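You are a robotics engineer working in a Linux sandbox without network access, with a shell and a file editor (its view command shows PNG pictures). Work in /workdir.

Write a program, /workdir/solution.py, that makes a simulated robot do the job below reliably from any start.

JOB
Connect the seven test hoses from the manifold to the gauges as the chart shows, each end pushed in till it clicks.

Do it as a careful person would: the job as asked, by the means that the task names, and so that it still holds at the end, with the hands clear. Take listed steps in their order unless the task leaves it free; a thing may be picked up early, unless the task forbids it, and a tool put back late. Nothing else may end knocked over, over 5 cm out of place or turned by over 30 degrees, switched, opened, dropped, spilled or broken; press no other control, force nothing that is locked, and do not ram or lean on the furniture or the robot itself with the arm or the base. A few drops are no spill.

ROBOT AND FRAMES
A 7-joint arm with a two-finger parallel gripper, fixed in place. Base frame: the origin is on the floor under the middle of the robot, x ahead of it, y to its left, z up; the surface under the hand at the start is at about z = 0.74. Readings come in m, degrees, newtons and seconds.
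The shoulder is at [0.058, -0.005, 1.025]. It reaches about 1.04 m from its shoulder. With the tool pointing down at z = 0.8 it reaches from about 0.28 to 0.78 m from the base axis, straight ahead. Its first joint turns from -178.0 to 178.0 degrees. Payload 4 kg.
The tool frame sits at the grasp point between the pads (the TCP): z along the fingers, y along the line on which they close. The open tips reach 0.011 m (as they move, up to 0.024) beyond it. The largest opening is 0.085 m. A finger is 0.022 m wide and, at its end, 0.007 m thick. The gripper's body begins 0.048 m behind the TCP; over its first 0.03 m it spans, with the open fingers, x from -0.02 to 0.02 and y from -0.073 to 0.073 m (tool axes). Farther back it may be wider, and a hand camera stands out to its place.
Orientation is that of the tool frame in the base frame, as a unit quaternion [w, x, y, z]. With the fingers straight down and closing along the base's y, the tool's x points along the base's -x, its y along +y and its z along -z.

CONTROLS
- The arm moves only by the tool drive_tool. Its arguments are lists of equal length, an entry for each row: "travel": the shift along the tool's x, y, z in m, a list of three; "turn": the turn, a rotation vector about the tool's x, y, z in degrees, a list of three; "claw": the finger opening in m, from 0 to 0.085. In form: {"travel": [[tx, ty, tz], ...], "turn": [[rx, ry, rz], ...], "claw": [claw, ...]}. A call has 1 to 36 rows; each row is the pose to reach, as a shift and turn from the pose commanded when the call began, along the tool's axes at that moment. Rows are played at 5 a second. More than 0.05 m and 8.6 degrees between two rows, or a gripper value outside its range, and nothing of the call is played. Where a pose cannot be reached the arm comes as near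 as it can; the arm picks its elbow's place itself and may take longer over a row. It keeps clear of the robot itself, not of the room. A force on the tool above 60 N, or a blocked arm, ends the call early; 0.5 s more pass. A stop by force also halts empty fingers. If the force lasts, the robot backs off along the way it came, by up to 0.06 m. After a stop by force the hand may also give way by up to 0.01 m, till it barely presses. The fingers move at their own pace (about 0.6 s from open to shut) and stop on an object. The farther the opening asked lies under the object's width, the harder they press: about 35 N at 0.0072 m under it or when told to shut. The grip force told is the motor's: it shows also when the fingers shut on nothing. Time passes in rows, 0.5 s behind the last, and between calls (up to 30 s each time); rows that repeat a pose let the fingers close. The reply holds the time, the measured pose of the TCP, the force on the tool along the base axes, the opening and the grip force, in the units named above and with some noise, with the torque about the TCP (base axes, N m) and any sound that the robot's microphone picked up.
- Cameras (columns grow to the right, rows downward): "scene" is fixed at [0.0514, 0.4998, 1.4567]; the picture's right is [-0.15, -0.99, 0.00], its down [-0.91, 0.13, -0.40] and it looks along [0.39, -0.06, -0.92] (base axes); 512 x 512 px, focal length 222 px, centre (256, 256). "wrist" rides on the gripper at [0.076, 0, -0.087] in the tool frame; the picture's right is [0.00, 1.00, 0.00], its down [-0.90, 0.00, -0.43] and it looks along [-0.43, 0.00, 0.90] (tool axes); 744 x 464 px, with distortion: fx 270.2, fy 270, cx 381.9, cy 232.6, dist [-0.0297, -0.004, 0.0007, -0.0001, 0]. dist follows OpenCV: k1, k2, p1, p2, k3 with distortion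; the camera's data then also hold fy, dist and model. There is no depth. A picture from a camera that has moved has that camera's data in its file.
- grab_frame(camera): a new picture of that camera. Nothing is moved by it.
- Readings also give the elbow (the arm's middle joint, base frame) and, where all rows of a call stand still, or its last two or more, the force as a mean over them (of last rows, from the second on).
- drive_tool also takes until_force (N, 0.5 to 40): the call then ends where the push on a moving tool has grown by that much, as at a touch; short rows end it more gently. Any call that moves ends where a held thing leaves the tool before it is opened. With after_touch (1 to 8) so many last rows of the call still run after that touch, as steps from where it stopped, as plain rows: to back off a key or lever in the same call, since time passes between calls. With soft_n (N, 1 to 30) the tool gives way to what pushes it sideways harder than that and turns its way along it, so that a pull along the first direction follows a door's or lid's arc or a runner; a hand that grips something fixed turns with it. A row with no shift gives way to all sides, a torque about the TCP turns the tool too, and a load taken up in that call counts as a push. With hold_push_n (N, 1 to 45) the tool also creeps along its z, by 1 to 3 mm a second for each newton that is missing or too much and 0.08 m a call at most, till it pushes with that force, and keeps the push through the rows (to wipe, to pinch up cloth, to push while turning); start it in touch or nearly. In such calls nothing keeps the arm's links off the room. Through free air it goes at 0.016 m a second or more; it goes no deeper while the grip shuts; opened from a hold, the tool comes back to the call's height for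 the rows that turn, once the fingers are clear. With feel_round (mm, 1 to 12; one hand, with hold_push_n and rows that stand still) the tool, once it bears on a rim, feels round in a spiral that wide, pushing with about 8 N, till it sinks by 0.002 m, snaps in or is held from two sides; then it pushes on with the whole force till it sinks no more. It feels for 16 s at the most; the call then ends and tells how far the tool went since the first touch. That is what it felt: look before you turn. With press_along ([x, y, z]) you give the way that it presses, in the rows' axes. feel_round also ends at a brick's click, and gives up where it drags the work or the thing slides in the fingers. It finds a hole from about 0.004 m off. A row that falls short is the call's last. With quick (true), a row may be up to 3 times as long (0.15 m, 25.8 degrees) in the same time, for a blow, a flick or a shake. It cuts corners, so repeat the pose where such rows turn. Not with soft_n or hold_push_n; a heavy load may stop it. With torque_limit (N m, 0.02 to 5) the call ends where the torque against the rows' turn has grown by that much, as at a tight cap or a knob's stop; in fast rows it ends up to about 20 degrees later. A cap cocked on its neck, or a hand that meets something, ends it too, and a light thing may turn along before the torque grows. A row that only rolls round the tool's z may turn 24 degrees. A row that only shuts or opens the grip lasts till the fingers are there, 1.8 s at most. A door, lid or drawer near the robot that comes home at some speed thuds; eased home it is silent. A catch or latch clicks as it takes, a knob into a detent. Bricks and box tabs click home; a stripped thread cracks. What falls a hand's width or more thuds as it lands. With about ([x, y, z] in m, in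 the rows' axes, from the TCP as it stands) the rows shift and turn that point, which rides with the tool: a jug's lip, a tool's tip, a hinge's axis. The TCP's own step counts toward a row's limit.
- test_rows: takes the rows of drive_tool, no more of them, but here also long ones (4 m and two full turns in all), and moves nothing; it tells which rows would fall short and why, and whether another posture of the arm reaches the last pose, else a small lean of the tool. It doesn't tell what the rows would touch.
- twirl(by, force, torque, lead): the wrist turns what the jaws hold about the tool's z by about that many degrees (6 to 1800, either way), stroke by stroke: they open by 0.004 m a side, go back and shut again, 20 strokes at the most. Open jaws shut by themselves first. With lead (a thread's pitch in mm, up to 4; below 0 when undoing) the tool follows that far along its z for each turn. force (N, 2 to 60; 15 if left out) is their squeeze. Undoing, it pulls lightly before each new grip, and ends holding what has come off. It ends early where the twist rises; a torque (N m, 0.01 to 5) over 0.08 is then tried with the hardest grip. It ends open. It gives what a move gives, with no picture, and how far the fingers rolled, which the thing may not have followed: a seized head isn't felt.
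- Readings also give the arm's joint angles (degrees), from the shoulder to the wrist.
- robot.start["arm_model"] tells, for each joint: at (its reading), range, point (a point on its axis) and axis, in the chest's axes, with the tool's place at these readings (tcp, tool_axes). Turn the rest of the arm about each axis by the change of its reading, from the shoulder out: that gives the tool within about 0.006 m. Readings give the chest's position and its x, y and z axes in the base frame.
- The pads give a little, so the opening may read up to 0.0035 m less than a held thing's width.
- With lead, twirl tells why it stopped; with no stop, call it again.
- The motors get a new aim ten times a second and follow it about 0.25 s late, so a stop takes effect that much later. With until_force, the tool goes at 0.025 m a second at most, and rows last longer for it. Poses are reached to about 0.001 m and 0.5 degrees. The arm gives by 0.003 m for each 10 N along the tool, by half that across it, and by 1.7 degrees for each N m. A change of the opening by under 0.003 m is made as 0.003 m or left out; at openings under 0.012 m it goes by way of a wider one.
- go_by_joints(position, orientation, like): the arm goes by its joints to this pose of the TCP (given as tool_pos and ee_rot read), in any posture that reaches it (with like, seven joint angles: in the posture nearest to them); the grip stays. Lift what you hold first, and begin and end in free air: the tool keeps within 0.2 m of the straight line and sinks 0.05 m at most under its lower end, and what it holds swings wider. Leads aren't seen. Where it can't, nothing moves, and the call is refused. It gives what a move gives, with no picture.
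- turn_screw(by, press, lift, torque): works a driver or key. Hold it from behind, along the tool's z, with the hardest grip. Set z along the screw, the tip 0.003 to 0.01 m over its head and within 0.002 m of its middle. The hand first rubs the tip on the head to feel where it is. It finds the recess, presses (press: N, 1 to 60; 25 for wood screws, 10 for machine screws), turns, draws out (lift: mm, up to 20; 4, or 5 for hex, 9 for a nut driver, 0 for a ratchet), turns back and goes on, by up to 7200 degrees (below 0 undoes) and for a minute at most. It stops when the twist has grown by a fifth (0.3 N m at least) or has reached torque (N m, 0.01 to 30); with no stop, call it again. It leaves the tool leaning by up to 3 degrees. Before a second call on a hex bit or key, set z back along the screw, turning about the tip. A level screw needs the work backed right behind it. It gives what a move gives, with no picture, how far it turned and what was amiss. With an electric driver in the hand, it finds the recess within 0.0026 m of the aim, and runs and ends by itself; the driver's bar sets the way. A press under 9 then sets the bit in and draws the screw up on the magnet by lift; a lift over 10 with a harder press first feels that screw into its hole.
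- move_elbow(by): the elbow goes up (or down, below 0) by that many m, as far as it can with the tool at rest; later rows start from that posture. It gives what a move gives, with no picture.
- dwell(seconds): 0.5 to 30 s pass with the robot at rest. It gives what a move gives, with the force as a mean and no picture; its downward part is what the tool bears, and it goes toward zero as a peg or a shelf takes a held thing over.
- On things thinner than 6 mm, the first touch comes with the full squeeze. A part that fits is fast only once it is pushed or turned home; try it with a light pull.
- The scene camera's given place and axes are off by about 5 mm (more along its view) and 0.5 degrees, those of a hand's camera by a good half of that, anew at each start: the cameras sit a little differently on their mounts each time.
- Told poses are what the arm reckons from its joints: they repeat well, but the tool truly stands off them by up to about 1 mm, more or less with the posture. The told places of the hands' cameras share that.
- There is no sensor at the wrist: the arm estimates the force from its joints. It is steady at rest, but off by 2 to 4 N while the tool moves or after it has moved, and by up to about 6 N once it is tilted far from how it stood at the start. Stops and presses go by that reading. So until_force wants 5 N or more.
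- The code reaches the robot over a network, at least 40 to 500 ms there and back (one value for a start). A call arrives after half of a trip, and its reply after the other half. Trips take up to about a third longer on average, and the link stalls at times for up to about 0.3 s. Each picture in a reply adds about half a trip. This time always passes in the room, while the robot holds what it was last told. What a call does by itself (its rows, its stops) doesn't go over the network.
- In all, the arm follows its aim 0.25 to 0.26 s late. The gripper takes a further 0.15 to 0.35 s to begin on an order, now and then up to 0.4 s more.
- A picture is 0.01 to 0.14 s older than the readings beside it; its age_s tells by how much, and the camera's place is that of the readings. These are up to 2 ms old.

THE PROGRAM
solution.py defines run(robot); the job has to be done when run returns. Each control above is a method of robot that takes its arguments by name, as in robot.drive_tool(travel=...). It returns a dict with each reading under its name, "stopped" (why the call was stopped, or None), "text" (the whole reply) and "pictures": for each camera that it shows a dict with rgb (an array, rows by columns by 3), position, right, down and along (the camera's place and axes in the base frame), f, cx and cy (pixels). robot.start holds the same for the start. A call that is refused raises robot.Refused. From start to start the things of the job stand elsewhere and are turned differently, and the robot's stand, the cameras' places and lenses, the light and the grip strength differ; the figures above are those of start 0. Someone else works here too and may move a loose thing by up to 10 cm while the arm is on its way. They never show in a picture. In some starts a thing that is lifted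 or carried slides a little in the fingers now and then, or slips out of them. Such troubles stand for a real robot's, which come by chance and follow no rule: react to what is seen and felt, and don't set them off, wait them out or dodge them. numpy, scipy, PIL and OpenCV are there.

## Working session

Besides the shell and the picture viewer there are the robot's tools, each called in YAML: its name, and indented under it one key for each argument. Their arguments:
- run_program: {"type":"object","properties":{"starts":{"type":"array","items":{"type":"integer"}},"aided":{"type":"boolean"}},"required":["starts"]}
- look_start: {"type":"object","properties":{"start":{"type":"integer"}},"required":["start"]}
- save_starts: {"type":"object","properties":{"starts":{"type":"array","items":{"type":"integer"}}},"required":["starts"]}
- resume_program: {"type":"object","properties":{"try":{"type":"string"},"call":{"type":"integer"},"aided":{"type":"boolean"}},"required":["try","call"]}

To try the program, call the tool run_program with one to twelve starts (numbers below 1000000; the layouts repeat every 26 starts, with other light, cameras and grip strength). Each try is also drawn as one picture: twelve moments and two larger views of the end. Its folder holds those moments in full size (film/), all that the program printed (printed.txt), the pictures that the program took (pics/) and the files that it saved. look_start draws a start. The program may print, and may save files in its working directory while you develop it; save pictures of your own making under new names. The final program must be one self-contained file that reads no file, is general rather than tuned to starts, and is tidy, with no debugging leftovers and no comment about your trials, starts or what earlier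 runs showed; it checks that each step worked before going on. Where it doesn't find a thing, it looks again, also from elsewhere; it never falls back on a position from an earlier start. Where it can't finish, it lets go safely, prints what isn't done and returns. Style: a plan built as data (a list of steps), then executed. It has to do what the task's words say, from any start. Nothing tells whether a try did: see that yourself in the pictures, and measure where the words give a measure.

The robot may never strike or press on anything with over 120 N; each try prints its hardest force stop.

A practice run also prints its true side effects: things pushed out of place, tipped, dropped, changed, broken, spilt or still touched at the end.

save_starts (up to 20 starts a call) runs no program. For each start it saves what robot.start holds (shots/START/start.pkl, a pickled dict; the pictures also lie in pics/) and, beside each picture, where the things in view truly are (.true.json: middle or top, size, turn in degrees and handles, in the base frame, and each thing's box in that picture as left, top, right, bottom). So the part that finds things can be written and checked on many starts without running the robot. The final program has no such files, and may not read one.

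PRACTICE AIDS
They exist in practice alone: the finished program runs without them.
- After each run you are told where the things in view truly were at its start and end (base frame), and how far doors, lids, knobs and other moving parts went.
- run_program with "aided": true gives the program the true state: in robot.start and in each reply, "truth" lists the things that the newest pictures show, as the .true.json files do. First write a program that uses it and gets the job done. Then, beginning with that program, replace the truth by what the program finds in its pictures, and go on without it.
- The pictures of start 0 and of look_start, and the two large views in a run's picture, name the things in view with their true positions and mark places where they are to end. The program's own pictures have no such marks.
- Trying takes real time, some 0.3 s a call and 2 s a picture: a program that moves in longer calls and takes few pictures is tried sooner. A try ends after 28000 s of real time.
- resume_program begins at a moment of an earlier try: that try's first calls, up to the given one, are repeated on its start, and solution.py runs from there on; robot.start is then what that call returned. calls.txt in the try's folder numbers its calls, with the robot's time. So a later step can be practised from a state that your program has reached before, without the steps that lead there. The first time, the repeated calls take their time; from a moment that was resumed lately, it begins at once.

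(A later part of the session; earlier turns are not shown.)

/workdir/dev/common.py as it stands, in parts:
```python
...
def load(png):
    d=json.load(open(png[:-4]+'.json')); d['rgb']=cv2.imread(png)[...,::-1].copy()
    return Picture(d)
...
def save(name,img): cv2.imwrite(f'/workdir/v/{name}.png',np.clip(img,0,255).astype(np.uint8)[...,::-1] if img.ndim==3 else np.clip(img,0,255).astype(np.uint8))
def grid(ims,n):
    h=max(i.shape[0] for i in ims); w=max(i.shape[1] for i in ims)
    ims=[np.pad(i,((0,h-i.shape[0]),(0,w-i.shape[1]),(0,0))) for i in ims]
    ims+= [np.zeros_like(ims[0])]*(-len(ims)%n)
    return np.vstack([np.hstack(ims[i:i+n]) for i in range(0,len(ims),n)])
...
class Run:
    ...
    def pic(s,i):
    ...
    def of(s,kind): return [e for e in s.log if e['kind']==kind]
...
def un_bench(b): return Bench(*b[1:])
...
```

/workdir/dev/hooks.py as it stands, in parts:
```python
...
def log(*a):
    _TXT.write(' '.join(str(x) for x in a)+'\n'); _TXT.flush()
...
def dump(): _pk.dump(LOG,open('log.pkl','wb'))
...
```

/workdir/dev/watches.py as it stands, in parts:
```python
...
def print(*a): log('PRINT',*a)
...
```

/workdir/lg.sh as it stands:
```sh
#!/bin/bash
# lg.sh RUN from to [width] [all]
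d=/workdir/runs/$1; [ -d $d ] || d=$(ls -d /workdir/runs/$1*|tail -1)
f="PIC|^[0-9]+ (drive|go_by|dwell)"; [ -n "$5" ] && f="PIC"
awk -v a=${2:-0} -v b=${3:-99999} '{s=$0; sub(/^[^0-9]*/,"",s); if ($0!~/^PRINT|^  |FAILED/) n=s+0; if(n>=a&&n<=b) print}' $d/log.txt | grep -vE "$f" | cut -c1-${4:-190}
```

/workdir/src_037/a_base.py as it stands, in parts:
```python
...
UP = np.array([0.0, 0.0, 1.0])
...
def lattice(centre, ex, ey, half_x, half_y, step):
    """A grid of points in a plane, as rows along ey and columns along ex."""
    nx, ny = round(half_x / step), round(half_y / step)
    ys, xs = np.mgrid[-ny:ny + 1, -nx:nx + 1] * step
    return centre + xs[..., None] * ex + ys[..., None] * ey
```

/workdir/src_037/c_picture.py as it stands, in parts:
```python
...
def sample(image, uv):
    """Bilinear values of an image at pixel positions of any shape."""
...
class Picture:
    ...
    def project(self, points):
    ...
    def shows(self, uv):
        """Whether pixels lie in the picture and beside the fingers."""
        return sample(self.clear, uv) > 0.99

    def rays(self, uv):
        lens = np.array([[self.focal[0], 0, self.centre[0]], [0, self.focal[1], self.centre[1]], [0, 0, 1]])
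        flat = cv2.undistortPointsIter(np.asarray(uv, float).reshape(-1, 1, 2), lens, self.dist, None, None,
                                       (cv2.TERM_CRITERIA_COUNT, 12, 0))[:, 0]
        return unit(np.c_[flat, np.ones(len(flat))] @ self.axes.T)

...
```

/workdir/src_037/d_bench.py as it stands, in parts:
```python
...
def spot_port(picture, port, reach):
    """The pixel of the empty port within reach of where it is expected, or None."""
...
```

```bash
cd /workdir; cat src/d_bench.py; cat src/c_picture.py; sed -n 1,60p src/h_finder.py; cat dev/watches.py | cut -c1-220
```

```text
# ---------------------------------------------------------------- the bench

class Bench:
    """Where the manifold and the gauge box stand."""

    def __init__(self, x, y, yaw):
        self.origin = np.array([x, y, TABLE])
        self.yaw = yaw
        self.ey = heading(yaw)
        self.ex = np.cross(self.ey, UP)
        self.axes = np.stack([self.ex, self.ey, UP], 1)
        self.ports = self.world([[(i - 3) * PORT_PITCH, row, PORT_HEIGHT] for row in (0, GAUGE_ROW) for i in range(7)])

    def world(self, points):
        return self.origin + np.asarray(points) @ self.axes.T

    def local(self, points):
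        return (points - self.origin) @ self.axes

    def surface(self, points):
        """The height of the table or fixture under points."""
        x, y, _ = np.moveaxis(self.local(points), -1, 0)
        manifold = PORT_HEIGHT * (abs(y + 0.002) < 0.027)
        gauges = np.interp(y, [0.1, 0.162, 0.235, 0.255], [PORT_HEIGHT, PORT_HEIGHT, 0.095, 0.095], 0, 0)
        return TABLE + (abs(x) < 0.162) * (manifold + gauges)


def spot_gauge_box(picture):
    """The bench pose that best explains the blue in a picture, and its score (0 to 1)."""
    red, green, blue = np.moveaxis(picture.rgb + 8, 2, 0)
    blueness = np.clip(((blue - red) / (blue + red) - 0.08) / 0.12, 0, 1) * (blue > green)
    unseen = np.ones_like(blueness)
    xs = np.arange(-3, 4) * PORT_PITCH
    groups = [(1.0, [(1.1 * x, y, z) for x in xs for y, z in ((0.15, 0.042), (0.167, 0.047), (0.245, 0.095))]),
              (-0.5, [(x, 0.195, 0.08) for x in xs]),
              (-0.8, [(x, 0, 0.042) for x in xs] + [(x, 0.29, 0.095) for x in xs[::2]]
               + [(x, y, 0.02) for x in (-0.195, 0.195) for y in (0.11, 0.15, 0.2)])]
    bearing, radius, skew = combinations(
        np.radians(np.arange(-130, 130, 1.0)), np.arange(0.33, 0.8, 0.01), np.radians(np.arange(-40, 41, 4.0)))
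    origin, ey = heading(bearing) * radius[:, None] + TABLE * UP, heading(bearing + skew)
    ex = np.cross(ey, UP)
    score = np.zeros(len(origin))
    for weight, points in groups:
        for x, y, z in points:
            uv = picture.project(origin + x * ex + y * ey + z * UP)
            score += weight / len(points) * (sample(blueness, uv) + 0.5 * (weight < 0) * (1 - sample(unseen, uv)))
    best = score.argmax()
    return Bench(*origin[best, :2], bearing[best] + skew[best]), score[best]


def hole_map(picture, points, step):
    """How much each point of a grid looks like a dark port in its bright nut."""
    light = np.log(sample(picture.rgb[..., :2].sum(2), picture.project(points)) + 30)
    n = int(0.008 / step)
    radius = np.hypot(*np.mgrid[-n:n + 1, -n:n + 1]) * step
    hole, rim, nut = (np.clip((r - radius) / step + 0.5, 0, 1) for r in (0.0042, 0.0048, 0.007))
    kernel = (nut - rim) / (nut - rim).sum() - hole / hole.sum()
    return cv2.filter2D(light, -1, kernel.astype(np.float32))


def match_ports(picture, rough):
    """The bench pose near a rough one at which the fourteen ports match best, and its score."""
    step, middle = 0.001, np.array([0, GAUGE_ROW / 2, PORT_HEIGHT])
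    grid = lattice(rough.world(middle), rough.ex, rough.ey, 0.22, 0.15, step)
    holes = cv2.GaussianBlur(np.clip(hole_map(picture, grid, step), 0, 0.6), (0, 0), 1.5)
    shifts = lattice(np.zeros(2), *np.eye(2), 0.05, 0.05, 0.002).reshape(-1, 2)
    best = (-1,)
    for skew in np.arange(-14, 14.1, 0.75):
        pattern = ((rough.local(rough.ports) - middle) @ turn(UP, skew).T)[:, :2]
        for scale in (0.975, 1.0, 1.025):
            score = sample(holes, (scale * pattern + shifts[:, None] + [0.22, 0.15]) / step).mean(1)
            best = max(best, (score.max(), skew, *shifts[score.argmax()]))
    score, skew, x, y = best
    origin = rough.world(middle + [x, y, 0] - turn(UP, skew) @ middle)
    return Bench(*origin[:2], rough.yaw + np.radians(skew)), score


def spot_port(picture, port, reach):
    """The pixel of the empty port within reach of where it is expected, or None."""
    step, rim = 0.0004, 20
    grid = lattice(port, *np.eye(3)[:2], reach + rim * step, reach + rim * step, step)
    if not picture.shows(picture.project(grid[::4, ::4])).all():
        return None
    holes, grid = hole_map(picture, grid, step)[rim:-rim, rim:-rim], grid[rim:-rim, rim:-rim]
    if holes[1:-1, 1:-1].max() < max(holes.max(), 0.4):
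        return None
    weight = np.maximum(holes - 0.85 * holes.max(), 0)[..., None]
    return picture.project((weight * grid).sum((0, 1)) / weight.sum())


def calibrate(pictures, rough):
    """The bench pose and the hand camera's mounting error that fit the ports seen in all pictures."""
    def misfit(values):
        ports = Bench(*values[:3]).ports
        for picture in pictures:
            picture.remount(values[3:])
        errors = [picture.project(ports[k]) - uv for picture, k, uv in sightings]
        return np.concatenate(errors + [values[3:] * [60, 60, 30, 50, 50, 50]])

    def slopes(values):
        return np.stack([misfit(values + d) - misfit(values - d) for d in 1e-4 * np.eye(9)], 1) / 2e-4

    values = np.r_[rough.origin[:2], rough.yaw, np.zeros(6)]
    for reach in (0.009, 0.004):
        sightings = [(picture, k, spot_port(picture, port, reach))
                     for picture in pictures for k, port in enumerate(Bench(*values[:3]).ports)]
        sightings = [sighting for sighting in sightings if sighting[2] is not None]
        if len(sightings) < 30:
            raise Setback("too few ports were seen")
        values = optimize.least_squares(misfit, values, slopes, loss="cauchy", f_scale=0.5).x
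        error = np.median(abs(misfit(values)))
    if error > 0.5:
        raise Setback("the ports that were seen do not fit together")
    return Bench(*values[:3]), values[3:]


# ---------------------------------------------------------------- pictures

def sample(image, uv):
    """Bilinear values of an image at pixel positions of any shape."""
    flat = np.asarray(uv, np.float32).reshape(-1, 2)
    padded = np.zeros((-(-max(len(flat), 1) // 1024) * 1024, 2), np.float32)
    padded[:len(flat)] = flat
    values = cv2.remap(image, padded.reshape(-1, 1024, 2), None, cv2.INTER_LINEAR, borderValue=0)
    return values.reshape(-1, *image.shape[2:])[:len(flat)].reshape(uv.shape[:-1] + image.shape[2:])


class Picture:
    """A picture with its camera's lens and place."""

    def __init__(self, data):
        self.rgb = np.array(data["rgb"], np.float32)
        self.focal = np.array([data["f"], data.get("fy", data["f"])])
        self.centre = np.array([data["cx"], data["cy"]])
        self.dist = np.array(data.get("dist", np.zeros(5)), float)
        axes = np.stack([data["right"], data["down"], data["along"]], 1)
        self.told = Pose(np.array(data["position"], float), Rotation.from_matrix(axes).as_matrix())
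        self.position, self.axes = self.told
        self.clear = np.ones(self.rgb.shape[:2], np.float32)
        self.tool = None
        self.maps = {}

    def remount(self, error):
        """Allow for a shift and turn of the camera on its mount."""
        self.position = self.told.p + self.told.R @ error[:3]
        self.axes = self.told.R @ Rotation.from_rotvec(error[3:]).as_matrix()

    def hide_fingers(self, opening):
        """Mark the part of the picture that the gripper covers."""
        outline = np.array([(-2, 22), (9, 22), (17, 7), (17, -14), (33, -18), (64, -70), (-50, -70), (-50, -47),
                            (-7, -47), (-7, -18), (-2, -16)]) / 1000
        for side in (-1, 1):
            points = np.c_[np.full(len(outline), 0.011), side * (outline[:, 0] + opening / 2), outline[:, 1]]
            uv = self.project(self.tool.p + points @ self.tool.R.T)
            cv2.fillPoly(self.clear, [uv.round().astype(np.int32)], 0)

    def project(self, points):
        local = ((points - self.position) @ self.axes).astype(np.float32)
        depth = np.maximum(local[..., 2], 1e-3)
        x, y = local[..., 0] / depth, local[..., 1] / depth
        k1, k2, p1, p2, k3 = self.dist.tolist()
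        r2 = np.minimum(x * x + y * y, 4.0)
        scale = 1 + r2 * (k1 + r2 * (k2 + r2 * k3)) + 2 * (p1 * y + p2 * x)
        (fx, fy), (cx, cy) = self.focal.tolist(), self.centre.tolist()
        return np.stack([(x * scale + p2 * r2) * fx + cx, (y * scale + p1 * r2) * fy + cy], -1)

    def shows(self, uv):
        """Whether pixels lie in the picture and beside the fingers."""
        return sample(self.clear, uv) > 0.99

    def rays(self, uv):
        lens = np.array([[self.focal[0], 0, self.centre[0]], [0, self.focal[1], self.centre[1]], [0, 0, 1]])
        flat = cv2.undistortPointsIter(np.asarray(uv, float).reshape(-1, 1, 2), lens, self.dist, None, None,
                                       (cv2.TERM_CRITERIA_COUNT, 12, 0))[:, 0]
        return unit(np.c_[flat, np.ones(len(flat))] @ self.axes.T)

    def tones(self):
        """Log colours, in which an edge looks the same in light and shade."""
        if "tones" not in self.maps:
            self.maps["tones"] = np.log(cv2.GaussianBlur(self.rgb, (0, 0), 0.6) + 25)
        return self.maps["tones"]

    def tint(self, colour):
        """How strongly each pixel has a hose's colour, from 0 to about 1."""
        if colour not in self.maps:
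            rgb = cv2.GaussianBlur(self.rgb, (0, 0), 0.7)
            warm, green = rgb[..., 0] - rgb[..., 1], rgb[..., 1] - rgb[..., 2]
            saturation = np.hypot(warm, green) / (rgb.max(2) + 15)
            if colour in HUES:
                off = abs((np.degrees(np.arctan2(green, warm)) - HUES[colour] + 180) % 360 - 180)
                width = 13 if colour in ("red", "orange") else 24
                tint = np.clip((saturation - 0.06) / 0.33, 0, 1.2) * np.clip((width - off) / 6 + 0.5, 0, 1)
            else:
                level, pure = (rgb.min(2), 225) if colour == "white" else (255 - rgb.max(2), 215)
                ground = cv2.medianBlur(np.clip(level, 0, 255).astype(np.uint8), 31).astype(np.float32)
                ground = np.minimum(ground, cv2.morphologyEx(level, cv2.MORPH_OPEN, np.ones((9, 9))))
                full = np.clip(pure - ground, 25, 80)
                tint = np.clip((level - ground - 3) / full, 0, 1.2) * np.clip((0.28 - saturation) / 0.1, 0, 1)
            self.maps[colour] = tint.astype(np.float32)
        return self.maps[colour]


# ---------------------------------------------------------------- looking for things

SURE = 2.15


def trimmed(hose):
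    """A hose less the plugs that are in doubt."""
    return hose._replace(plugs=[plug for plug in hose.plugs if plug.score > 0.5])


def end_rating(hose):
    """How sure the free plug of a hose that is seated at one end is: about 1.2 for a true one."""
    return sum(plug.score + 0.4 * hose.seen[-22:].mean() + 0.25 * hose.seen.mean() for plug in hose.plugs)


class Finder:
    """Keeps the room up to date by looking at it."""

    def __init__(self, mover):
        self.arm, self.mover = mover.arm, mover

    @property
    def room(self):
        return self.mover.room

    @property
    def bench(self):
        return self.room.bench

    def find_bench(self):
        """Find the ports, and from them how the hand camera sits on its mount."""
        arm, mover = self.arm, self.mover
        if self.room:
            mover.step_aside(mover.random.uniform(-70, 20))
        mover.room = Room(spot_gauge_box(arm.look("scene"))[0])
        overview = mover.view(self.bench.world([0, 0.08, 0.38]), self.bench.ports, self.bench.ey)
        bench, score = match_ports(overview, self.bench) if overview else (None, 0)
        if score < 0.25:
            raise Setback("the ports are not where the gauge box seemed to be")
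        mover.room = Room(bench)
        spots = (((-0.1, 0.05, 0.24), (-0.7, 0.7)), ((0, 0.11, 0.22), (0, 1)), ((0.1, 0.05, 0.24), (0.7, 0.7)),
                 ((0, -0.05, 0.26), (0, 1)))
        pictures = [mover.view(bench.world(spot), bench.ports, bench.axes[:, :2] @ facing) for spot, facing in spots]
        bench, arm.mount = calibrate([overview, *filter(None, pictures)], bench)
        mover.room = Room(bench)
        table = lattice(bench.world([0, 0.05, 0]), bench.ex, bench.ey, 0.4, 0.1, 0.005)
        uv = overview.project(table[abs(bench.local(table)[..., 0]) > 0.2])
        grey = np.median(sample(overview.rgb, uv[overview.shows(uv)]), 0)
        arm.balance = arm.balance * grey.mean() / grey

    def survey(self, colours):
        """Look over both sides of the bench for these loose hoses, and farther out while one is in doubt."""
        bench, found = self.bench, {}
        near = ((0.3, -0.13), (0.18, -0.04), (0.32, 0.04), (0.18, 0.11), (0.3, 0.19))
        far = ((0.42, 0.02), (0.44, 0.17), (0.36, 0.29), (0.22, 0.26))
        for side, spots in ((-1, near[::-1]), (1, near), (1, far), (-1, far)):
            wanted = [colour for colour in colours if spots is not far or rating(found.get(colour)) < SURE]
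            pictures = []
            for x, y in spots if wanted else []:
                strip = lattice(bench.world([side * (x + 0.26) / 2, y, 0]), bench.ex, bench.ey, 0.16, 0.08, 0.04)
watch('find_hose'); watch('calibrate',say=lambda r,*a:str(r[1]*1000)); watch('follow_hose'); watch('free_ends',Finder,lambda r,s,P,c,p:' || '.join('%.2f sn%.2f %s'%(end_rating(h),h.seen.mean(),' '.join(PL(q) for q in h.p
watch('fit_held',say=lambda r,*a:HH(r)+' from '+HH(a[1])+' '+TH(a[0].tool)+' M'+LL(in_base(r,a[0].tool).centre))
def TH(P=None):
    j=JOB[0]; P=P or j.arm.pose
    T=[t for t in (j.arm.robot.truth or []) if t['name']==f'{j.hand.colour} hose plug' and np.linalg.norm(t['centre']-P.p)<0.05]
    return ' '.join('T%s tilt %s tool%s'%(LL(np.array(t['centre'])),t.get('tilt'),(P.R.T@(t['centre']-P.p)*1000).round(1)) for t in T)
watch('survey',Finder,lambda r,*a:''.join('\n     %s %s'%(c,HO(h)) for c,h in r.items()))
watch('locate',Finder,lambda r,s,c:'%s %d pics %s %s'%(c,len(r),HO(s.room.hoses[c]),TT(c,r=9)),keep=True)
watch('plug_grasp',Handler,lambda r,*a:GG(r),keep=True); watch('hose_grasp',Handler,lambda r,*a:GG(r)+' along %s'%r.along)
watch('pick',Handler,lambda r,s,*a,**k:'o %.4f curl %.1f '%(s.arm.opening,s.curl)+HH(s.held)+' '+TH(),keep=True)
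watch('resting_place',Handler,lambda r,s,*a:PL(r))
watch('holds_well',Plugger,lambda r,s,*a:str(r),keep=True); watch('find_pulled_plugs',Finder,lambda r,s:str(s.room.seated))
watch('lay_down',Handler,keep=True); watch('rise',Mover); watch('insert',Plugger,keep=True); watch('give_up',Handler,lambda *a:''); watch('refresh',Finder)
watch('first_port',Plugger,lambda r,s,*a:PORTS[r[0]]+' lean '+AZ(r[1])+' land '+LB(r[2]),keep=True); watch('lean_toward',Plugger,lambda r,s,p,*a:PORTS[p]+' lean '+AZ(r),keep=True)
watch('press_again',Plugger,lambda r,s,p,*a:PORTS[p]+' '+TT(s.room.seated[p],s.bench.ports[p],0.03),keep=True,before=lambda s,p,*a:PORTS[p]+' '+TT(s.room.seated[p],s.bench.ports[p],0.03))
watch('plug_rises',say=lambda r,P,pl:'%d pics '%len(P)+' '.join('%.1f/%.2f'%(a*1000,b) for a,b in zip(*r))); watch('doubtful_plugs',Finder,lambda r,s:str([PORTS[p] for p in s.room.seated])+str([PORTS[p] for p in r]),keep
watch('glide',Arm); _gl=Arm.venture
def _gl2(s,p,*a):
    r=_gl(s,p,*a)
    if r: log('<',CALLS[0],'SNAG on the way to',LL(p[-1].p))
    return r
Arm.venture=_gl2
watch('widest_opening',Handler,lambda r,s:str(r))
watch('port_shift',Plugger,lambda r,s,p,k,l:'%.1f %.1f n%d'%(r@l*1000,r@np.cross(UP,l)*1000,len(s.squints)))
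watch('enter',Plugger,lambda r,s,p,l:'depth %.1f '%(s.depth(p)*1000)+HH(s.held)+' '+TH(),keep=True); watch('sweep',Plugger,lambda *a:'')
watch('push',Plugger,lambda r,s,p,*a,**k:'%s depth %.1f '%(r,s.depth(p)*1000)+TT(s.colour))
watch('carry',Handler,before=lambda s,stops,*a:' '.join(LB(t.place)+'h'*t.hanging for t in stops)); watch('connections',Job,lambda r,s:str({c:s.room.hindering(c) for c in CHART if s.room.hindering(c)})+' '+' '.join(t.tit
watch('seat',Plugger,keep=True); watch('leave',Plugger,keep=True); watch('recover',Job,lambda *a:'',keep=True)
_perform=Job.perform
def _perform2(self,step):
    rec('state',at='step',args=[step.title],state=state(self)); dump()
    log('=====',CALLS[0],'t=%.0f'%self.arm.robot.time,step.title)
    ok=_perform(self,step); STEP[0]+=1
    if not ok: log('===== FAILED',step.title)
    return ok
Job.perform=_perform2
_init=Job.__init__
def _init2(self,robot):
    _init(self,robot); JOB[0]=self
Job.__init__=_init2
def print(*a): log('PRINT',*a)
def revive(robot,name,call,at=None):
    import glob,builtins
    d=f'/workdir/runs/{name}'
    L=_pk.load(open(d+'/log.pkl','rb')); s=[e for e in L if e['kind']=='state' and e['call']==call and at in(None,e['at'])][0]
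    st,sight=[e for e in L if e['kind']=='origin'][0]['data']
    c=Counted(robot); c.start=st
    j=Job.__new__(Job); mv=Arm.move; lk=Arm.look
    Arm.move=lambda *a,**k:None
    def fake_look(self,*a):
        p=Picture(st['pictures']['wrist']); p.tool=read_pose(st); p.hide_fingers(READY); return p
    Arm.look=fake_look; j.__init__(c); Arm.move=mv; Arm.look=lk
    restore(j,s['state']); CALLS[0]=call; STEP[0]=s['state']['step']; c.time=s['state']['reply']['time']
    LOG.append(dict(kind='origin',call=call,data=(st,None)))
    return j,s
def guarded(f):
    import builtins
    try: f()
    except Exception:
        log(_tb.format_exc()); builtins.print('EXC',_tb.format_exc().splitlines()[-1])
    finally:
        j=JOB[0]
        if j and j.mover.room: rec('state',at='end',args=[],state=state(j)); builtins.print('seated',len(j.mover.room.seated),'t',j.arm.robot.time,'calls',CALLS[0])
        dump()
def origin(robot):
    st={k:v for k,v in robot.start.items() if k!='truth'}; st['pictures']={'wrist':st['pictures']['wrist']}
    LOG.append(dict(kind='origin',call=0,data=(st,None)))
```

```bash
cd /workdir; cat dev/v_pics.py; export OMP_NUM_THREADS=1; ./lg.sh 041_start85 486 540 150 all | head -60; python3 dev/v_pics.py 041_start85 2 0.9 490 588 668 989
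```

```text
# v_pics.py RUN cols scale idx...
exec(open('/workdir/dev/common.py').read())
R=Run(sys.argv[1]); ims=[]
for i in sys.argv[4:]:
    p=R.pic(int(i)); im=cv2.resize(u8(p),None,fx=float(sys.argv[3]),fy=float(sys.argv[3]),interpolation=cv2.INTER_AREA); cv2.putText(im,i,(5,20),0,0.7,(255,0,255),2); ims.append(im)
save('m',grid(ims,int(sys.argv[2])))
486 drive 1006.0 4 q [84, 52, 25, 81, 31, 54, 68] (14.5 103.3 120.7) F [-2.2, -0.1, -0.2] o 0.0148 40.3   
487 drive 1007.8 4 q [84, 55, 25, 81, 31, 52, 65] (15.7 103.9 89.9) F [-0.5, -0.9, -0.3] o 0.0148 40.0   
488 drive 1010.8 6 q [78, 55, 25, 82, 33, 48, 68] (71.8 124.3 90.7) F [-2.5, 0.6, -0.9] o 0.0148 40.0   
489 drive 1012.0 3 q [78, 55, 25, 82, 33, 48, 68] (71.6 124.2 90.2) F [-2.48, 0.69, -0.94] o 0.0148 39.7   
< 490 fit_held 0.2s [-5.4 -0.1 22.3] pitch 46.2 yaw -1.0 0.56 from [-6.  -1.  21.7] pitch 44.9 yaw 0.1 0.79  M(90.3 131.8 78.3)
< 490 port_shift 0.0s 0.0 -0.8 n4
491 drive 1013.3 1 q [80, 56, 26, 82, 33, 47, 65] (70.9 123.8 86.2) F [-3.8, 1.9, -1.5] o 0.0148 39.5   
492 drive 1014.5 3 q [80, 56, 26, 83, 33, 47, 65] (71.1 123.3 86.8) F [-2.8, 2.0, -1.7] o 0.0148 39.4   
493 drive 1017.0 12 q [80, 57, 26, 83, 34, 47, 64] (70.4 123.1 79.4) F [-2.6, 1.2, 0.6] o 0.0148 40.2 stopped in row 9: the force on the tool changed 
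494 drive 1018.2 3 q [79, 57, 26, 83, 34, 47, 64] (71.8 123.5 80.4) F [-3.5, 1.8, -1.7] o 0.0148 39.7   
495 drive 1019.7 7 q [79, 57, 26, 83, 34, 47, 64] (71.6 123.5 79.3) F [-2.9, 0.5, -0.9] o 0.0148 39.3 stopped in row 5: the force on the tool changed 
496 drive 1020.9 3 q [80, 57, 26, 83, 34, 47, 64] (68.9 122.7 80.7) F [-1.1, 0.4, -1.7] o 0.0148 39.6   
497 drive 1022.4 7 q [80, 57, 26, 83, 34, 47, 64] (69.1 122.8 79.5) F [-1.2, -0.2, 0.1] o 0.0148 40.0 stopped in row 4: the force on the tool changed 
498 drive 1023.6 3 q [79, 57, 26, 83, 34, 47, 64] (72.8 124.4 80.5) F [-2.2, 0.6, -0.1] o 0.0148 39.4   
499 drive 1025.2 7 q [79, 57, 26, 83, 34, 47, 64] (72.6 124.2 79.3) F [-2.1, 1.1, 0.8] o 0.0148 40.0 stopped in row 5: the force on the tool changed b
500 drive 1026.4 3 q [80, 57, 26, 83, 34, 47, 64] (68.4 121.8 80.3) F [-0.8, -0.5, -0.1] o 0.0148 40.1   
501 drive 1028.0 7 q [80, 57, 26, 83, 34, 47, 64] (68.1 121.9 79.5) F [-1.5, 0.6, 0.4] o 0.0148 40.1 stopped in row 5: the force on the tool changed b
502 drive 1029.2 3 q [79, 57, 26, 83, 34, 47, 64] (70.3 122.8 80.7) F [-1.8, -0.2, -0.4] o 0.0148 39.7   
503 drive 1030.8 7 q [79, 57, 26, 83, 34, 47, 64] (70.1 122.6 79.6) F [-1.3, 0.6, 1.1] o 0.0148 39.4 stopped in row 5: the force on the tool changed b
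504 drive 1032.0 3 q [79, 57, 26, 82, 34, 47, 64] (69.4 123.4 80.5) F [-1.2, 1.0, -0.3] o 0.0148 40.0   
505 drive 1033.5 7 q [80, 57, 26, 82, 34, 47, 64] (69.4 123.4 79.3) F [-0.3, 1.6, 0.7] o 0.0148 39.7 stopped in row 5: the force on the tool changed b
506 drive 1034.7 3 q [79, 57, 26, 83, 34, 47, 64] (72.3 122.7 80.5) F [-1.6, 1.5, 0.6] o 0.0148 40.3   
507 drive 1036.4 7 q [79, 57, 25, 83, 34, 47, 64] (71.8 122.6 79.5) F [-1.6, 0.9, 1.9] o 0.0148 39.9 stopped in row 5: the force on the tool changed b
508 drive 1037.6 3 q [79, 57, 25, 82, 34, 47, 64] (70.8 123.8 80.6) F [-1.9, 0.4, 0.3] o 0.0148 39.3   
509 drive 1039.0 7 q [79, 57, 25, 82, 34, 47, 64] (70.6 123.8 79.4) F [-1.0, 0.4, 1.7] o 0.0148 39.2 stopped in row 4: the force on the tool changed b
510 drive 1040.2 3 q [79, 56, 25, 83, 34, 47, 64] (69.8 121.4 80.4) F [-0.7, -0.8, 1.1] o 0.0148 39.6   
511 drive 1041.9 7 q [79, 57, 25, 83, 34, 47, 64] (69.7 121.3 79.4) F [-0.3, -0.4, 2.0] o 0.0148 39.5 stopped in row 5: the force on the tool changed 
512 drive 1042.7 1 q [79, 56, 25, 83, 34, 48, 64] (70.0 120.9 85.3) F [-0.7, 0.4, -2.2] o 0.0148 40.1   
513 drive 1043.9 3 q [78, 55, 24, 82, 34, 48, 67] (70.6 122.6 89.9) F [-1.13, 0.69, -2.87] o 0.0148 39.2   
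< 514 fit_held 0.2s [-5.7 -0.2 22.2] pitch 54.0 yaw -1.8 0.55 from [-6.  -1.  21.7] pitch 44.9 yaw 0.1 0.79  M(89.1 129.8 78.3)
< 514 port_shift 0.0s 0.0 -0.8 n4
515 drive 1045.4 3 q [84, 61, 30, 82, 38, 49, 57] (69.2 123.1 82.8) F [-2.3, 0.6, -1.7] o 0.0148 40.2   
516 drive 1046.6 3 q [84, 61, 30, 82, 38, 49, 57] (69.4 122.9 82.7) F [-2.0, 0.7, -1.5] o 0.0148 40.2   
517 drive 1049.0 12 q [84, 62, 30, 82, 38, 49, 57] (69.4 123.0 76.4) F [-2.7, 2.4, 0.4] o 0.0148 39.7 stopped in row 9: the force on the tool changed 
518 drive 1050.2 3 q [84, 61, 30, 82, 38, 49, 57] (71.0 123.1 77.7) F [-3.1, 2.1, -0.8] o 0.0148 39.8   
519 drive 1051.8 7 q [84, 62, 30, 82, 38, 49, 57] (70.7 123.1 76.3) F [-2.8, 1.8, -0.4] o 0.0148 39.7 stopped in row 5: the force on the tool changed 
520 drive 1053.0 3 q [84, 61, 29, 82, 38, 49, 57] (67.7 122.5 77.7) F [-1.1, 0.2, -1.1] o 0.0148 39.7   
521 drive 1054.5 7 q [84, 62, 29, 82, 38, 49, 57] (67.5 122.7 76.6) F [-0.9, 0.9, 0.3] o 0.0148 39.8 stopped in row 4: the force on the tool changed b
522 drive 1055.6 3 q [84, 61, 29, 82, 38, 49, 57] (71.4 123.9 77.8) F [-2.1, 1.1, -1.1] o 0.0148 39.5   
523 drive 1057.4 8 q [84, 62, 29, 82, 38, 49, 57] (71.0 124.1 76.5) F [-1.6, 0.6, -1.5] o 0.0148 40.1 stopped in row 6: the force on the tool changed 
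524 drive 1058.6 3 q [84, 61, 29, 82, 38, 49, 56] (67.1 121.8 77.1) F [0.7, 0.7, -0.6] o 0.0148 39.9   
525 drive 1060.2 7 q [84, 61, 29, 82, 38, 49, 56] (66.9 121.8 76.6) F [0.1, 0.6, 0.5] o 0.0148 39.7 stopped in row 5: the force on the tool changed by
526 drive 1061.3 3 q [84, 61, 29, 82, 38, 49, 56] (68.9 122.9 77.6) F [-1.5, 1.5, -1.9] o 0.0148 40.2   
527 drive 1062.9 7 q [84, 61, 29, 82, 38, 49, 56] (68.7 122.9 76.4) F [-1.6, 1.5, -1.0] o 0.0148 40.0 stopped in row 5: the force on the tool changed 
528 drive 1064.1 3 q [84, 61, 29, 82, 38, 49, 56] (67.7 123.6 77.4) F [-0.6, 0.3, -1.1] o 0.0148 40.2   
529 drive 1065.6 7 q [84, 61, 29, 82, 38, 49, 56] (67.7 123.6 76.6) F [-0.6, 1.6, -0.4] o 0.0148 39.8 stopped in row 5: the force on the tool changed 
530 drive 1066.8 3 q [84, 61, 29, 82, 38, 49, 56] (70.4 123.3 77.7) F [-1.7, 2.0, -2.8] o 0.0148 40.0   
531 drive 1068.3 7 q [84, 61, 29, 82, 38, 49, 56] (69.7 123.4 76.6) F [-1.5, 2.3, -2.4] o 0.0148 39.8 stopped in row 5: the force on the tool changed 
532 drive 1069.5 3 q [84, 61, 29, 82, 38, 49, 57] (68.9 125.1 77.1) F [-1.6, 0.6, -2.8] o 0.0148 39.5   
533 drive 1071.0 7 q [84, 62, 29, 82, 38, 49, 56] (68.9 125.1 76.6) F [-1.2, 0.6, -2.0] o 0.0148 39.5 stopped in row 5: the force on the tool changed 
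534 drive 1072.2 3 q [84, 61, 29, 82, 38, 49, 56] (68.2 122.9 77.7) F [-0.4, 1.7, -1.3] o 0.0148 40.0   
535 drive 1073.6 7 q [84, 61, 29, 82, 38, 49, 56] (68.2 122.9 76.6) F [-1.0, 1.5, -0.1] o 0.0148 39.9 stopped in row 4: the force on the tool changed 
536 drive 1074.4 1 q [84, 61, 29, 82, 38, 50, 57] (68.4 122.9 82.4) F [-0.8, 0.2, -2.5] o 0.0148 40.5   
< 536 enter SETBACK the plug did not find port RETURN
< 536 insert SETBACK the plug did not find port RETURN
537 drive 1076.0 5 q [84, 58, 29, 82, 39, 51, 58] (68.4 122.9 102.8) F [-1.7, 0.8, -2.3] o 0.0148 39.5   
PRINT plug in both ends of the black hose: the plug did not find port RETURN
< 537 resting_place 0.6s (360.1 83.3 7.5) az20 el0 s1.00
> 537 carry (89 130 200) (105 84 275) (135 -20 295) (225 0 260) (315 83 160)
538 drive 1081.8 12 q [83, 42, 35, 83, 23, 49, 30] (70.7 126.2 214.3) F [-0.6, -1.4, -1.1] o 0.0148 39.7   
```

View /workdir/v/m.png

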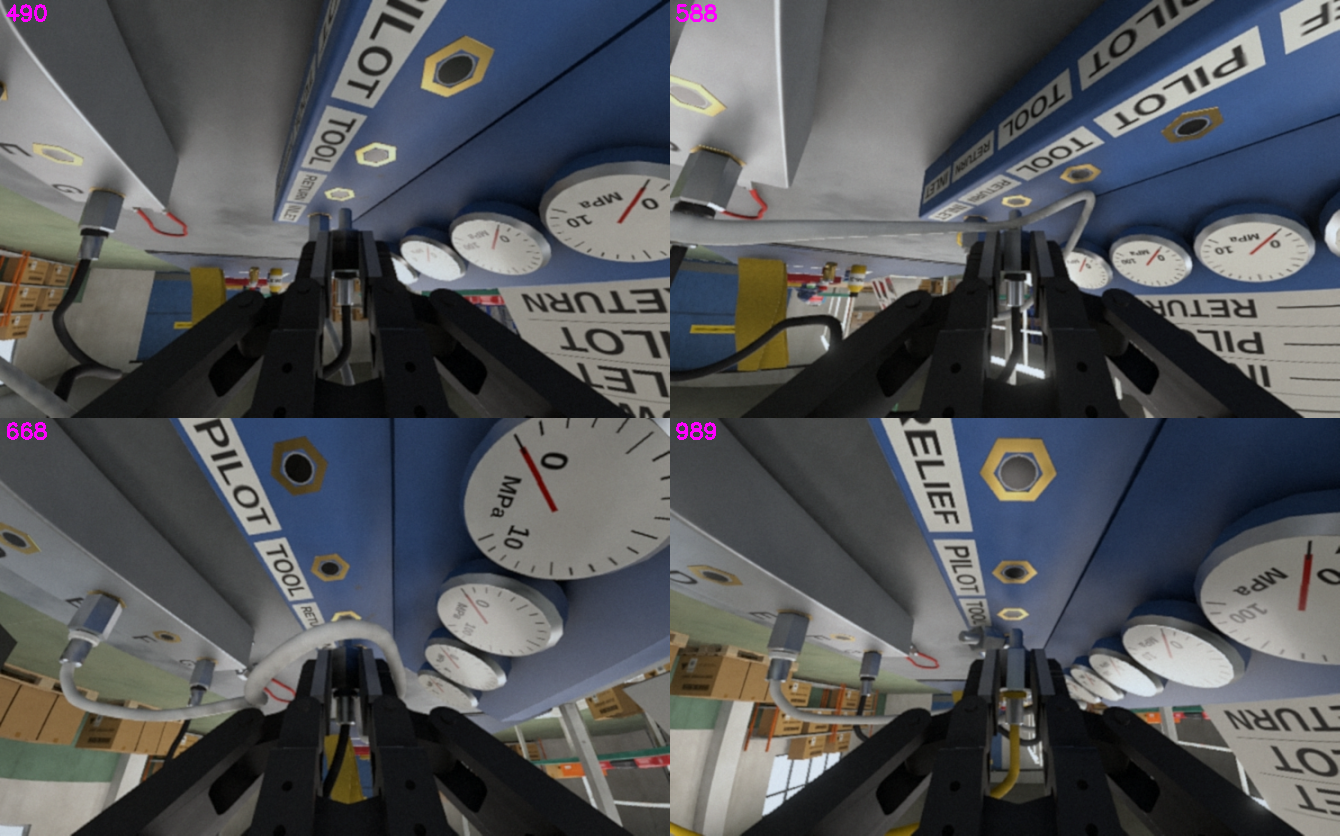

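```bash
cd /workdir; cat dev/common.py | cut -c1-200; ls runs | sed 's/_start.*//' | uniq -c | tail -8; python3 - <<'E'
import pickle
L=pickle.load(open('runs/041_start85/log.pkl','rb'))
e=[e for e in L if e['kind']=='port_shift'][0]; print(e)
e=[e for e in L if e['kind']=='fit_held'][0]; print(e)
E
```

```text
import glob, json, pickle, sys, time, os
for _f in sorted(glob.glob('/workdir/src/*.py')):
    exec(compile(open(_f).read(), _f, 'exec'))
def load(png):
    d=json.load(open(png[:-4]+'.json')); d['rgb']=cv2.imread(png)[...,::-1].copy()
    return Picture(d)
def pics(run,cam='wrist'): return [load(f) for f in sorted(glob.glob(f'/workdir/runs/{run}/pics/*_{cam}.png'))]
def save(name,img): cv2.imwrite(f'/workdir/v/{name}.png',np.clip(img,0,255).astype(np.uint8)[...,::-1] if img.ndim==3 else np.clip(img,0,255).astype(np.uint8))
def grid(ims,n):
    h=max(i.shape[0] for i in ims); w=max(i.shape[1] for i in ims)
    ims=[np.pad(i,((0,h-i.shape[0]),(0,w-i.shape[1]),(0,0))) for i in ims]
    ims+= [np.zeros_like(ims[0])]*(-len(ims)%n)
    return np.vstack([np.hstack(ims[i:i+n]) for i in range(0,len(ims),n)])
S14=(0,2,6,12,14,15,17,18,20,23,24,25)
def cal14(s):
    o,yaw,m=pickle.load(open('/workdir/cal14.pkl','rb'))[s]
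    P=pics(f'014_start{s}')[1:]
    for p in P: p.remount(m)
    return Bench(o[0],o[1],yaw),m,P
def truth(s):
    T=[]
    for c in ('scene','wrist'):
        for t in json.load(open(f'/workdir/shots/{s%26}/pics/000_{c}.true.json'))['things']:
            if not any(t['name']==u['name'] and t['centre']==u['centre'] for u in T): T.append(t)
    return T
EYE=Pose(np.array([0.076,0,-0.087]),np.array([[0,-0.9026,-0.4305],[1,0,0],[0,-0.4305,0.9026]]))
def tool_of(p,eye=EYE):
    R=p.told.R@eye.R.T
    return Pose(p.told.p-R@eye.p,R)
def prep14(s):
    b,m,P=cal14(s)
    g=lattice(b.world([0,0.05,0.003]),b.ex,b.ey,0.42,0.1,0.004)
    im=sample(P[0].rgb,P[0].project(g)); grey=np.median(im[abs(b.local(g)[...,0])>0.2],0)
    for k,p in enumerate(P):
        p.rgb*=grey.mean()/grey
        p.tool=tool_of(p); p.hide_fingers(0.085 if k<8 else (0.03,0.017,0,0)[k-8])
    return b,m,P
def draw_plug(img,p,pl,col=(255,0,255),z=1):
    side=unit(np.cross(pl.way,pl.centre-p.position))
    prof=[(-25,4.4),(-13,4.4),(-13,6),(-9,6),(-8.2,8.4),(12.2,8.4),(13,3.5),(25,3.5)]
    pts=np.array([pl.centre+(s*pl.way+r*side)/1000 for s,r in prof+[(s,-r) for s,r in prof[::-1]]])
    cv2.polylines(img,[((p.project(pts)+0.5)*z*16-8).astype(np.int32)],True,col,1,cv2.LINE_AA,4)
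np.set_printoptions(suppress=True,linewidth=170,precision=4)
def tri(obs):
    A=np.zeros((3,3));b=np.zeros(3)
    for c,uv in obs:
        d=c.rays(np.array(uv,float))[0]; M=np.eye(3)-np.outer(d,d); A+=M; b+=M@c.position
    return np.linalg.solve(A,b)
COL=dict(red=(255,0,0),orange=(255,140,0),yellow=(255,255,0),green=(0,255,0),blue=(0,120,255),white=(255,0,255),black=(0,255,255))
class Run:
    def __init__(s,name):
        s.dir=sorted(glob.glob(f'/workdir/runs/{name}*'))[-1] if not os.path.isdir(f'/workdir/runs/{name}') else f'/workdir/runs/{name}'
        s.log=pickle.load(open(s.dir+'/log.pkl','rb')); s.meta={e['index']:e for e in s.log if e['kind']=='pic'}
        s.files=sorted(glob.glob(s.dir+'/pics/*.png'),key=lambda f:int(os.path.basename(f).split('_')[0])); s.cache={}
        s.files=[f for f in s.files if not os.path.basename(f).startswith('000')]
        s.file=dict(zip(sorted(s.meta),s.files[-len(s.meta):] if len(s.files)>=len(s.meta) else s.files))
    def pic(s,i):
        if isinstance(i,(tuple,list)): i=i[1]
        if i not in s.cache:
            e=s.meta[i]; p=load(s.file[i]); p.index=i
            if e['camera']=='wrist':
                p.tool=Pose(*e['tool']); p.rgb*=e['balance']; p.remount(e['mount']); p.hide_fingers(e['opening'])
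            if len(s.cache)>25: s.cache.clear()
            s.cache[i]=p
        return s.cache[i]
    def of(s,kind): return [e for e in s.log if e['kind']==kind]
def un_hose(h): return Hose(h[0],h[1],[Plug(*p) for p in h[2]])
def un_bench(b): return Bench(*b[1:])
def draw_hose(img,p,h,c,z=1):
    cv2.polylines(img,[((p.project(h.points)+0.5)*z*16-8).astype(np.int32)],False,COL[c],1,cv2.LINE_AA,4)
    for pl in h.plugs: draw_plug(img,p,pl,COL[c],z)
def u8(p): return np.ascontiguousarray(np.clip(p.rgb,0,255).astype(np.uint8))
     12 034
     12 035
     12 036
     12 037
      1 038
      1 039
      1 040
     12 041
{'kind': 'port_shift', 'call': 53, 'args': [('pic', 53), 4, array([-0.58343759,  0.81215798,  0.        ])], 'kw': {}, 'result': array([-0.00017709, -0.0014111 ,  0.        ]), 'cpu': 0.011841115000002844}
{'kind': 'fit_held', 'call': 53, 'args': [('pic', 53), [array([-0.00579645,  0.00015357,  0.02229891]), array([ 0.56603234, -0.00157051,  0.82438154]), 0.6683834260711974], 0.3], 'kw': {}, 'result': [array([-0.00629952, -0.00056807,  0.02175455]), array([ 0.575682  , -0.01934845,  0.81744472]), 0.711930815763986], 'cpu': 0.2068852579999998}
```

```bash
cd /workdir; export OMP_NUM_THREADS=1 OPENBLAS_NUM_THREADS=1; cat > dev/x_nut.py <<'E'
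exec(open('/workdir/dev/common.py').read())
# collect rectified port patches at all line-ups
out=[]
for d in sorted(glob.glob('/workdir/runs/037_start*')+glob.glob('/workdir/runs/041_start*')):
    R=Run(os.path.basename(d)); st=[e for e in R.log if e['kind']=='state' and e['state']['bench']]
    for e in R.of('port_shift'):
        s=[x for x in st if x['call']<=e['call']][-1]['state']; b=un_bench(s['bench'])
        p=R.pic(e['args'][0]); port=e['args'][1]; lean=e['args'][2]; side=np.cross(UP,lean)
        item=dict(run=os.path.basename(d),call=e['call'],port=port,lean=lean,res=e['result'],patches=[],pos=p.position,ports=b.ports,seated=dict(s['seated']),axes=b.axes)
        for k in np.flatnonzero(np.linalg.norm(b.ports-b.ports[port],axis=1)<0.05):
            if k in s['seated']: continue
            g=lattice(b.ports[k],lean,side,0.016,0.016,0.0004); uv=p.project(g)
            hole=spot_port(p,b.ports[k],0.004); sh=None
            if hole is not None:
                ray=p.rays(hole)[0]; sh=p.position-b.ports[k]+ray*(b.ports[k]-p.position)[2]/ray[2]; sh=np.array([sh@lean,sh@side])
            item['patches'].append(dict(k=k,rgb=sample(p.rgb,uv).astype(np.float16),shows=p.shows(uv),hole=sh))
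        out.append(item)
    del R
pickle.dump(out,open('/workdir/nut.pkl','wb')); print(len(out))
E
time python3 dev/x_nut.py; sed -n '/^def lattice/,/^$/p' src/a_base.py
```

```text
388
def lattice(centre, ex, ey, half_x, half_y, step):
    """A grid of points in a plane, as rows along ey and columns along ex."""
    nx, ny = round(half_x / step), round(half_y / step)
    ys, xs = np.mgrid[-ny:ny + 1, -nx:nx + 1] * step
    return centre + xs[..., None] * ex + ys[..., None] * ey

real	0m14.541s
user	0m12.244s
sys	0m0.518s
```

```bash
cd /workdir; export OMP_NUM_THREADS=1 OPENBLAS_NUM_THREADS=1; cat > dev/x_nut2.py <<'E'
exec(open('/workdir/dev/common.py').read())
D=pickle.load(open('/workdir/nut.pkl','rb'))
step=0.0004
def ringk(a,b,n):
    radius=np.hypot(*np.mgrid[-n:n+1,-n:n+1])*step
    k=np.clip((b-radius)/step+0.5,0,1)-np.clip((a-radius)/step+0.5,0,1)*(a>0)
    return k/k.sum()
def nut(rgb,shows):
    rgb=rgb.astype(np.float32)
    y=np.clip(np.log((rgb[...,0]+rgb[...,1])/2+30)-np.log(rgb[...,2]+30),0,0.25)
    n=27
    K=ringk(0.005,0.0072,n)-0.5*ringk(0,0.0042,n)-0.5*ringk(0.0088,0.0105,n)
    m=cv2.filter2D(y,-1,K.astype(np.float32))[30:-30,30:-30]
    if not shows[10:-10,10:-10].all(): return None,0
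    if m[1:-1,1:-1].max()<m.max(): return None,m.max()
    w=np.maximum(m-0.85*m.max(),0); ys,xs=np.mgrid[-10:11,-10:11]*step
    return np.array([(w*xs).sum(),(w*ys).sum()])/max(w.sum(),1e-9),m.max()
rows=[];nohole=0;resc=0;ims=[]
for it in D:
    got=False;g2=False
    for q in it['patches']:
        s,sc=nut(q['rgb'],q['shows']); q['nut']=s; q['sc']=sc
        if q['hole'] is not None and abs(q['hole'][1])<0.002: got=True
        if s is not None and sc>0.06: g2=True
        if q['hole'] is not None and s is not None: rows.append((*(s-q['hole'])*1000,sc,q['k']==it['port'],q['k']>=7))
    if not got:
        nohole+=1; resc+=g2
        for q in it['patches']:
            if q['k']==it['port'] or True:
                im=cv2.resize(np.clip(q['rgb'].astype(np.float32),0,255).astype(np.uint8),None,fx=1.3,fy=1.3)
                cv2.putText(im,'%s %.2f'%(it['run'][9:],q['sc']),(1,10),0,0.35,(255,0,255),1)
                if q['nut'] is not None: cv2.circle(im,tuple(((q['nut']/step+40.5)*1.3).round().astype(int).tolist()),2,(255,0,0),-1)
                if q['k']==it['port']: ims.append(im)
rows=np.array(rows); print(len(D),'no hole',nohole,'rescued',resc)
for lo,hi in((0,.04),(.04,.06),(.06,.09),(.09,.13),(.13,1)):
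    r=rows[(rows[:,2]>=lo)&(rows[:,2]<hi)]
    if len(r): print(lo,len(r),'lean',np.percentile(r[:,0],[5,50,95]).round(2),'side',np.percentile(r[:,1],[5,50,95]).round(2))
save('m',grid(ims[:144],12)); pickle.dump(D,open('/workdir/nut2.pkl','wb'))
E
time python3 dev/x_nut2.py
```

```text
388 no hole 139 rescued 100
0 1 lean [-3.78 -3.78 -3.78] side [2.77 2.77 2.77]
0.06 3 lean [-0.4   1.69  2.09] side [-0.09  0.1   0.6 ]
0.09 33 lean [0.78 1.44 2.56] side [-0.43 -0.03  0.34]
0.13 285 lean [0.32 0.72 1.61] side [-0.28 -0.02  0.37]
real	0m1.216s
user	0m1.141s
sys	0m0.072s
```

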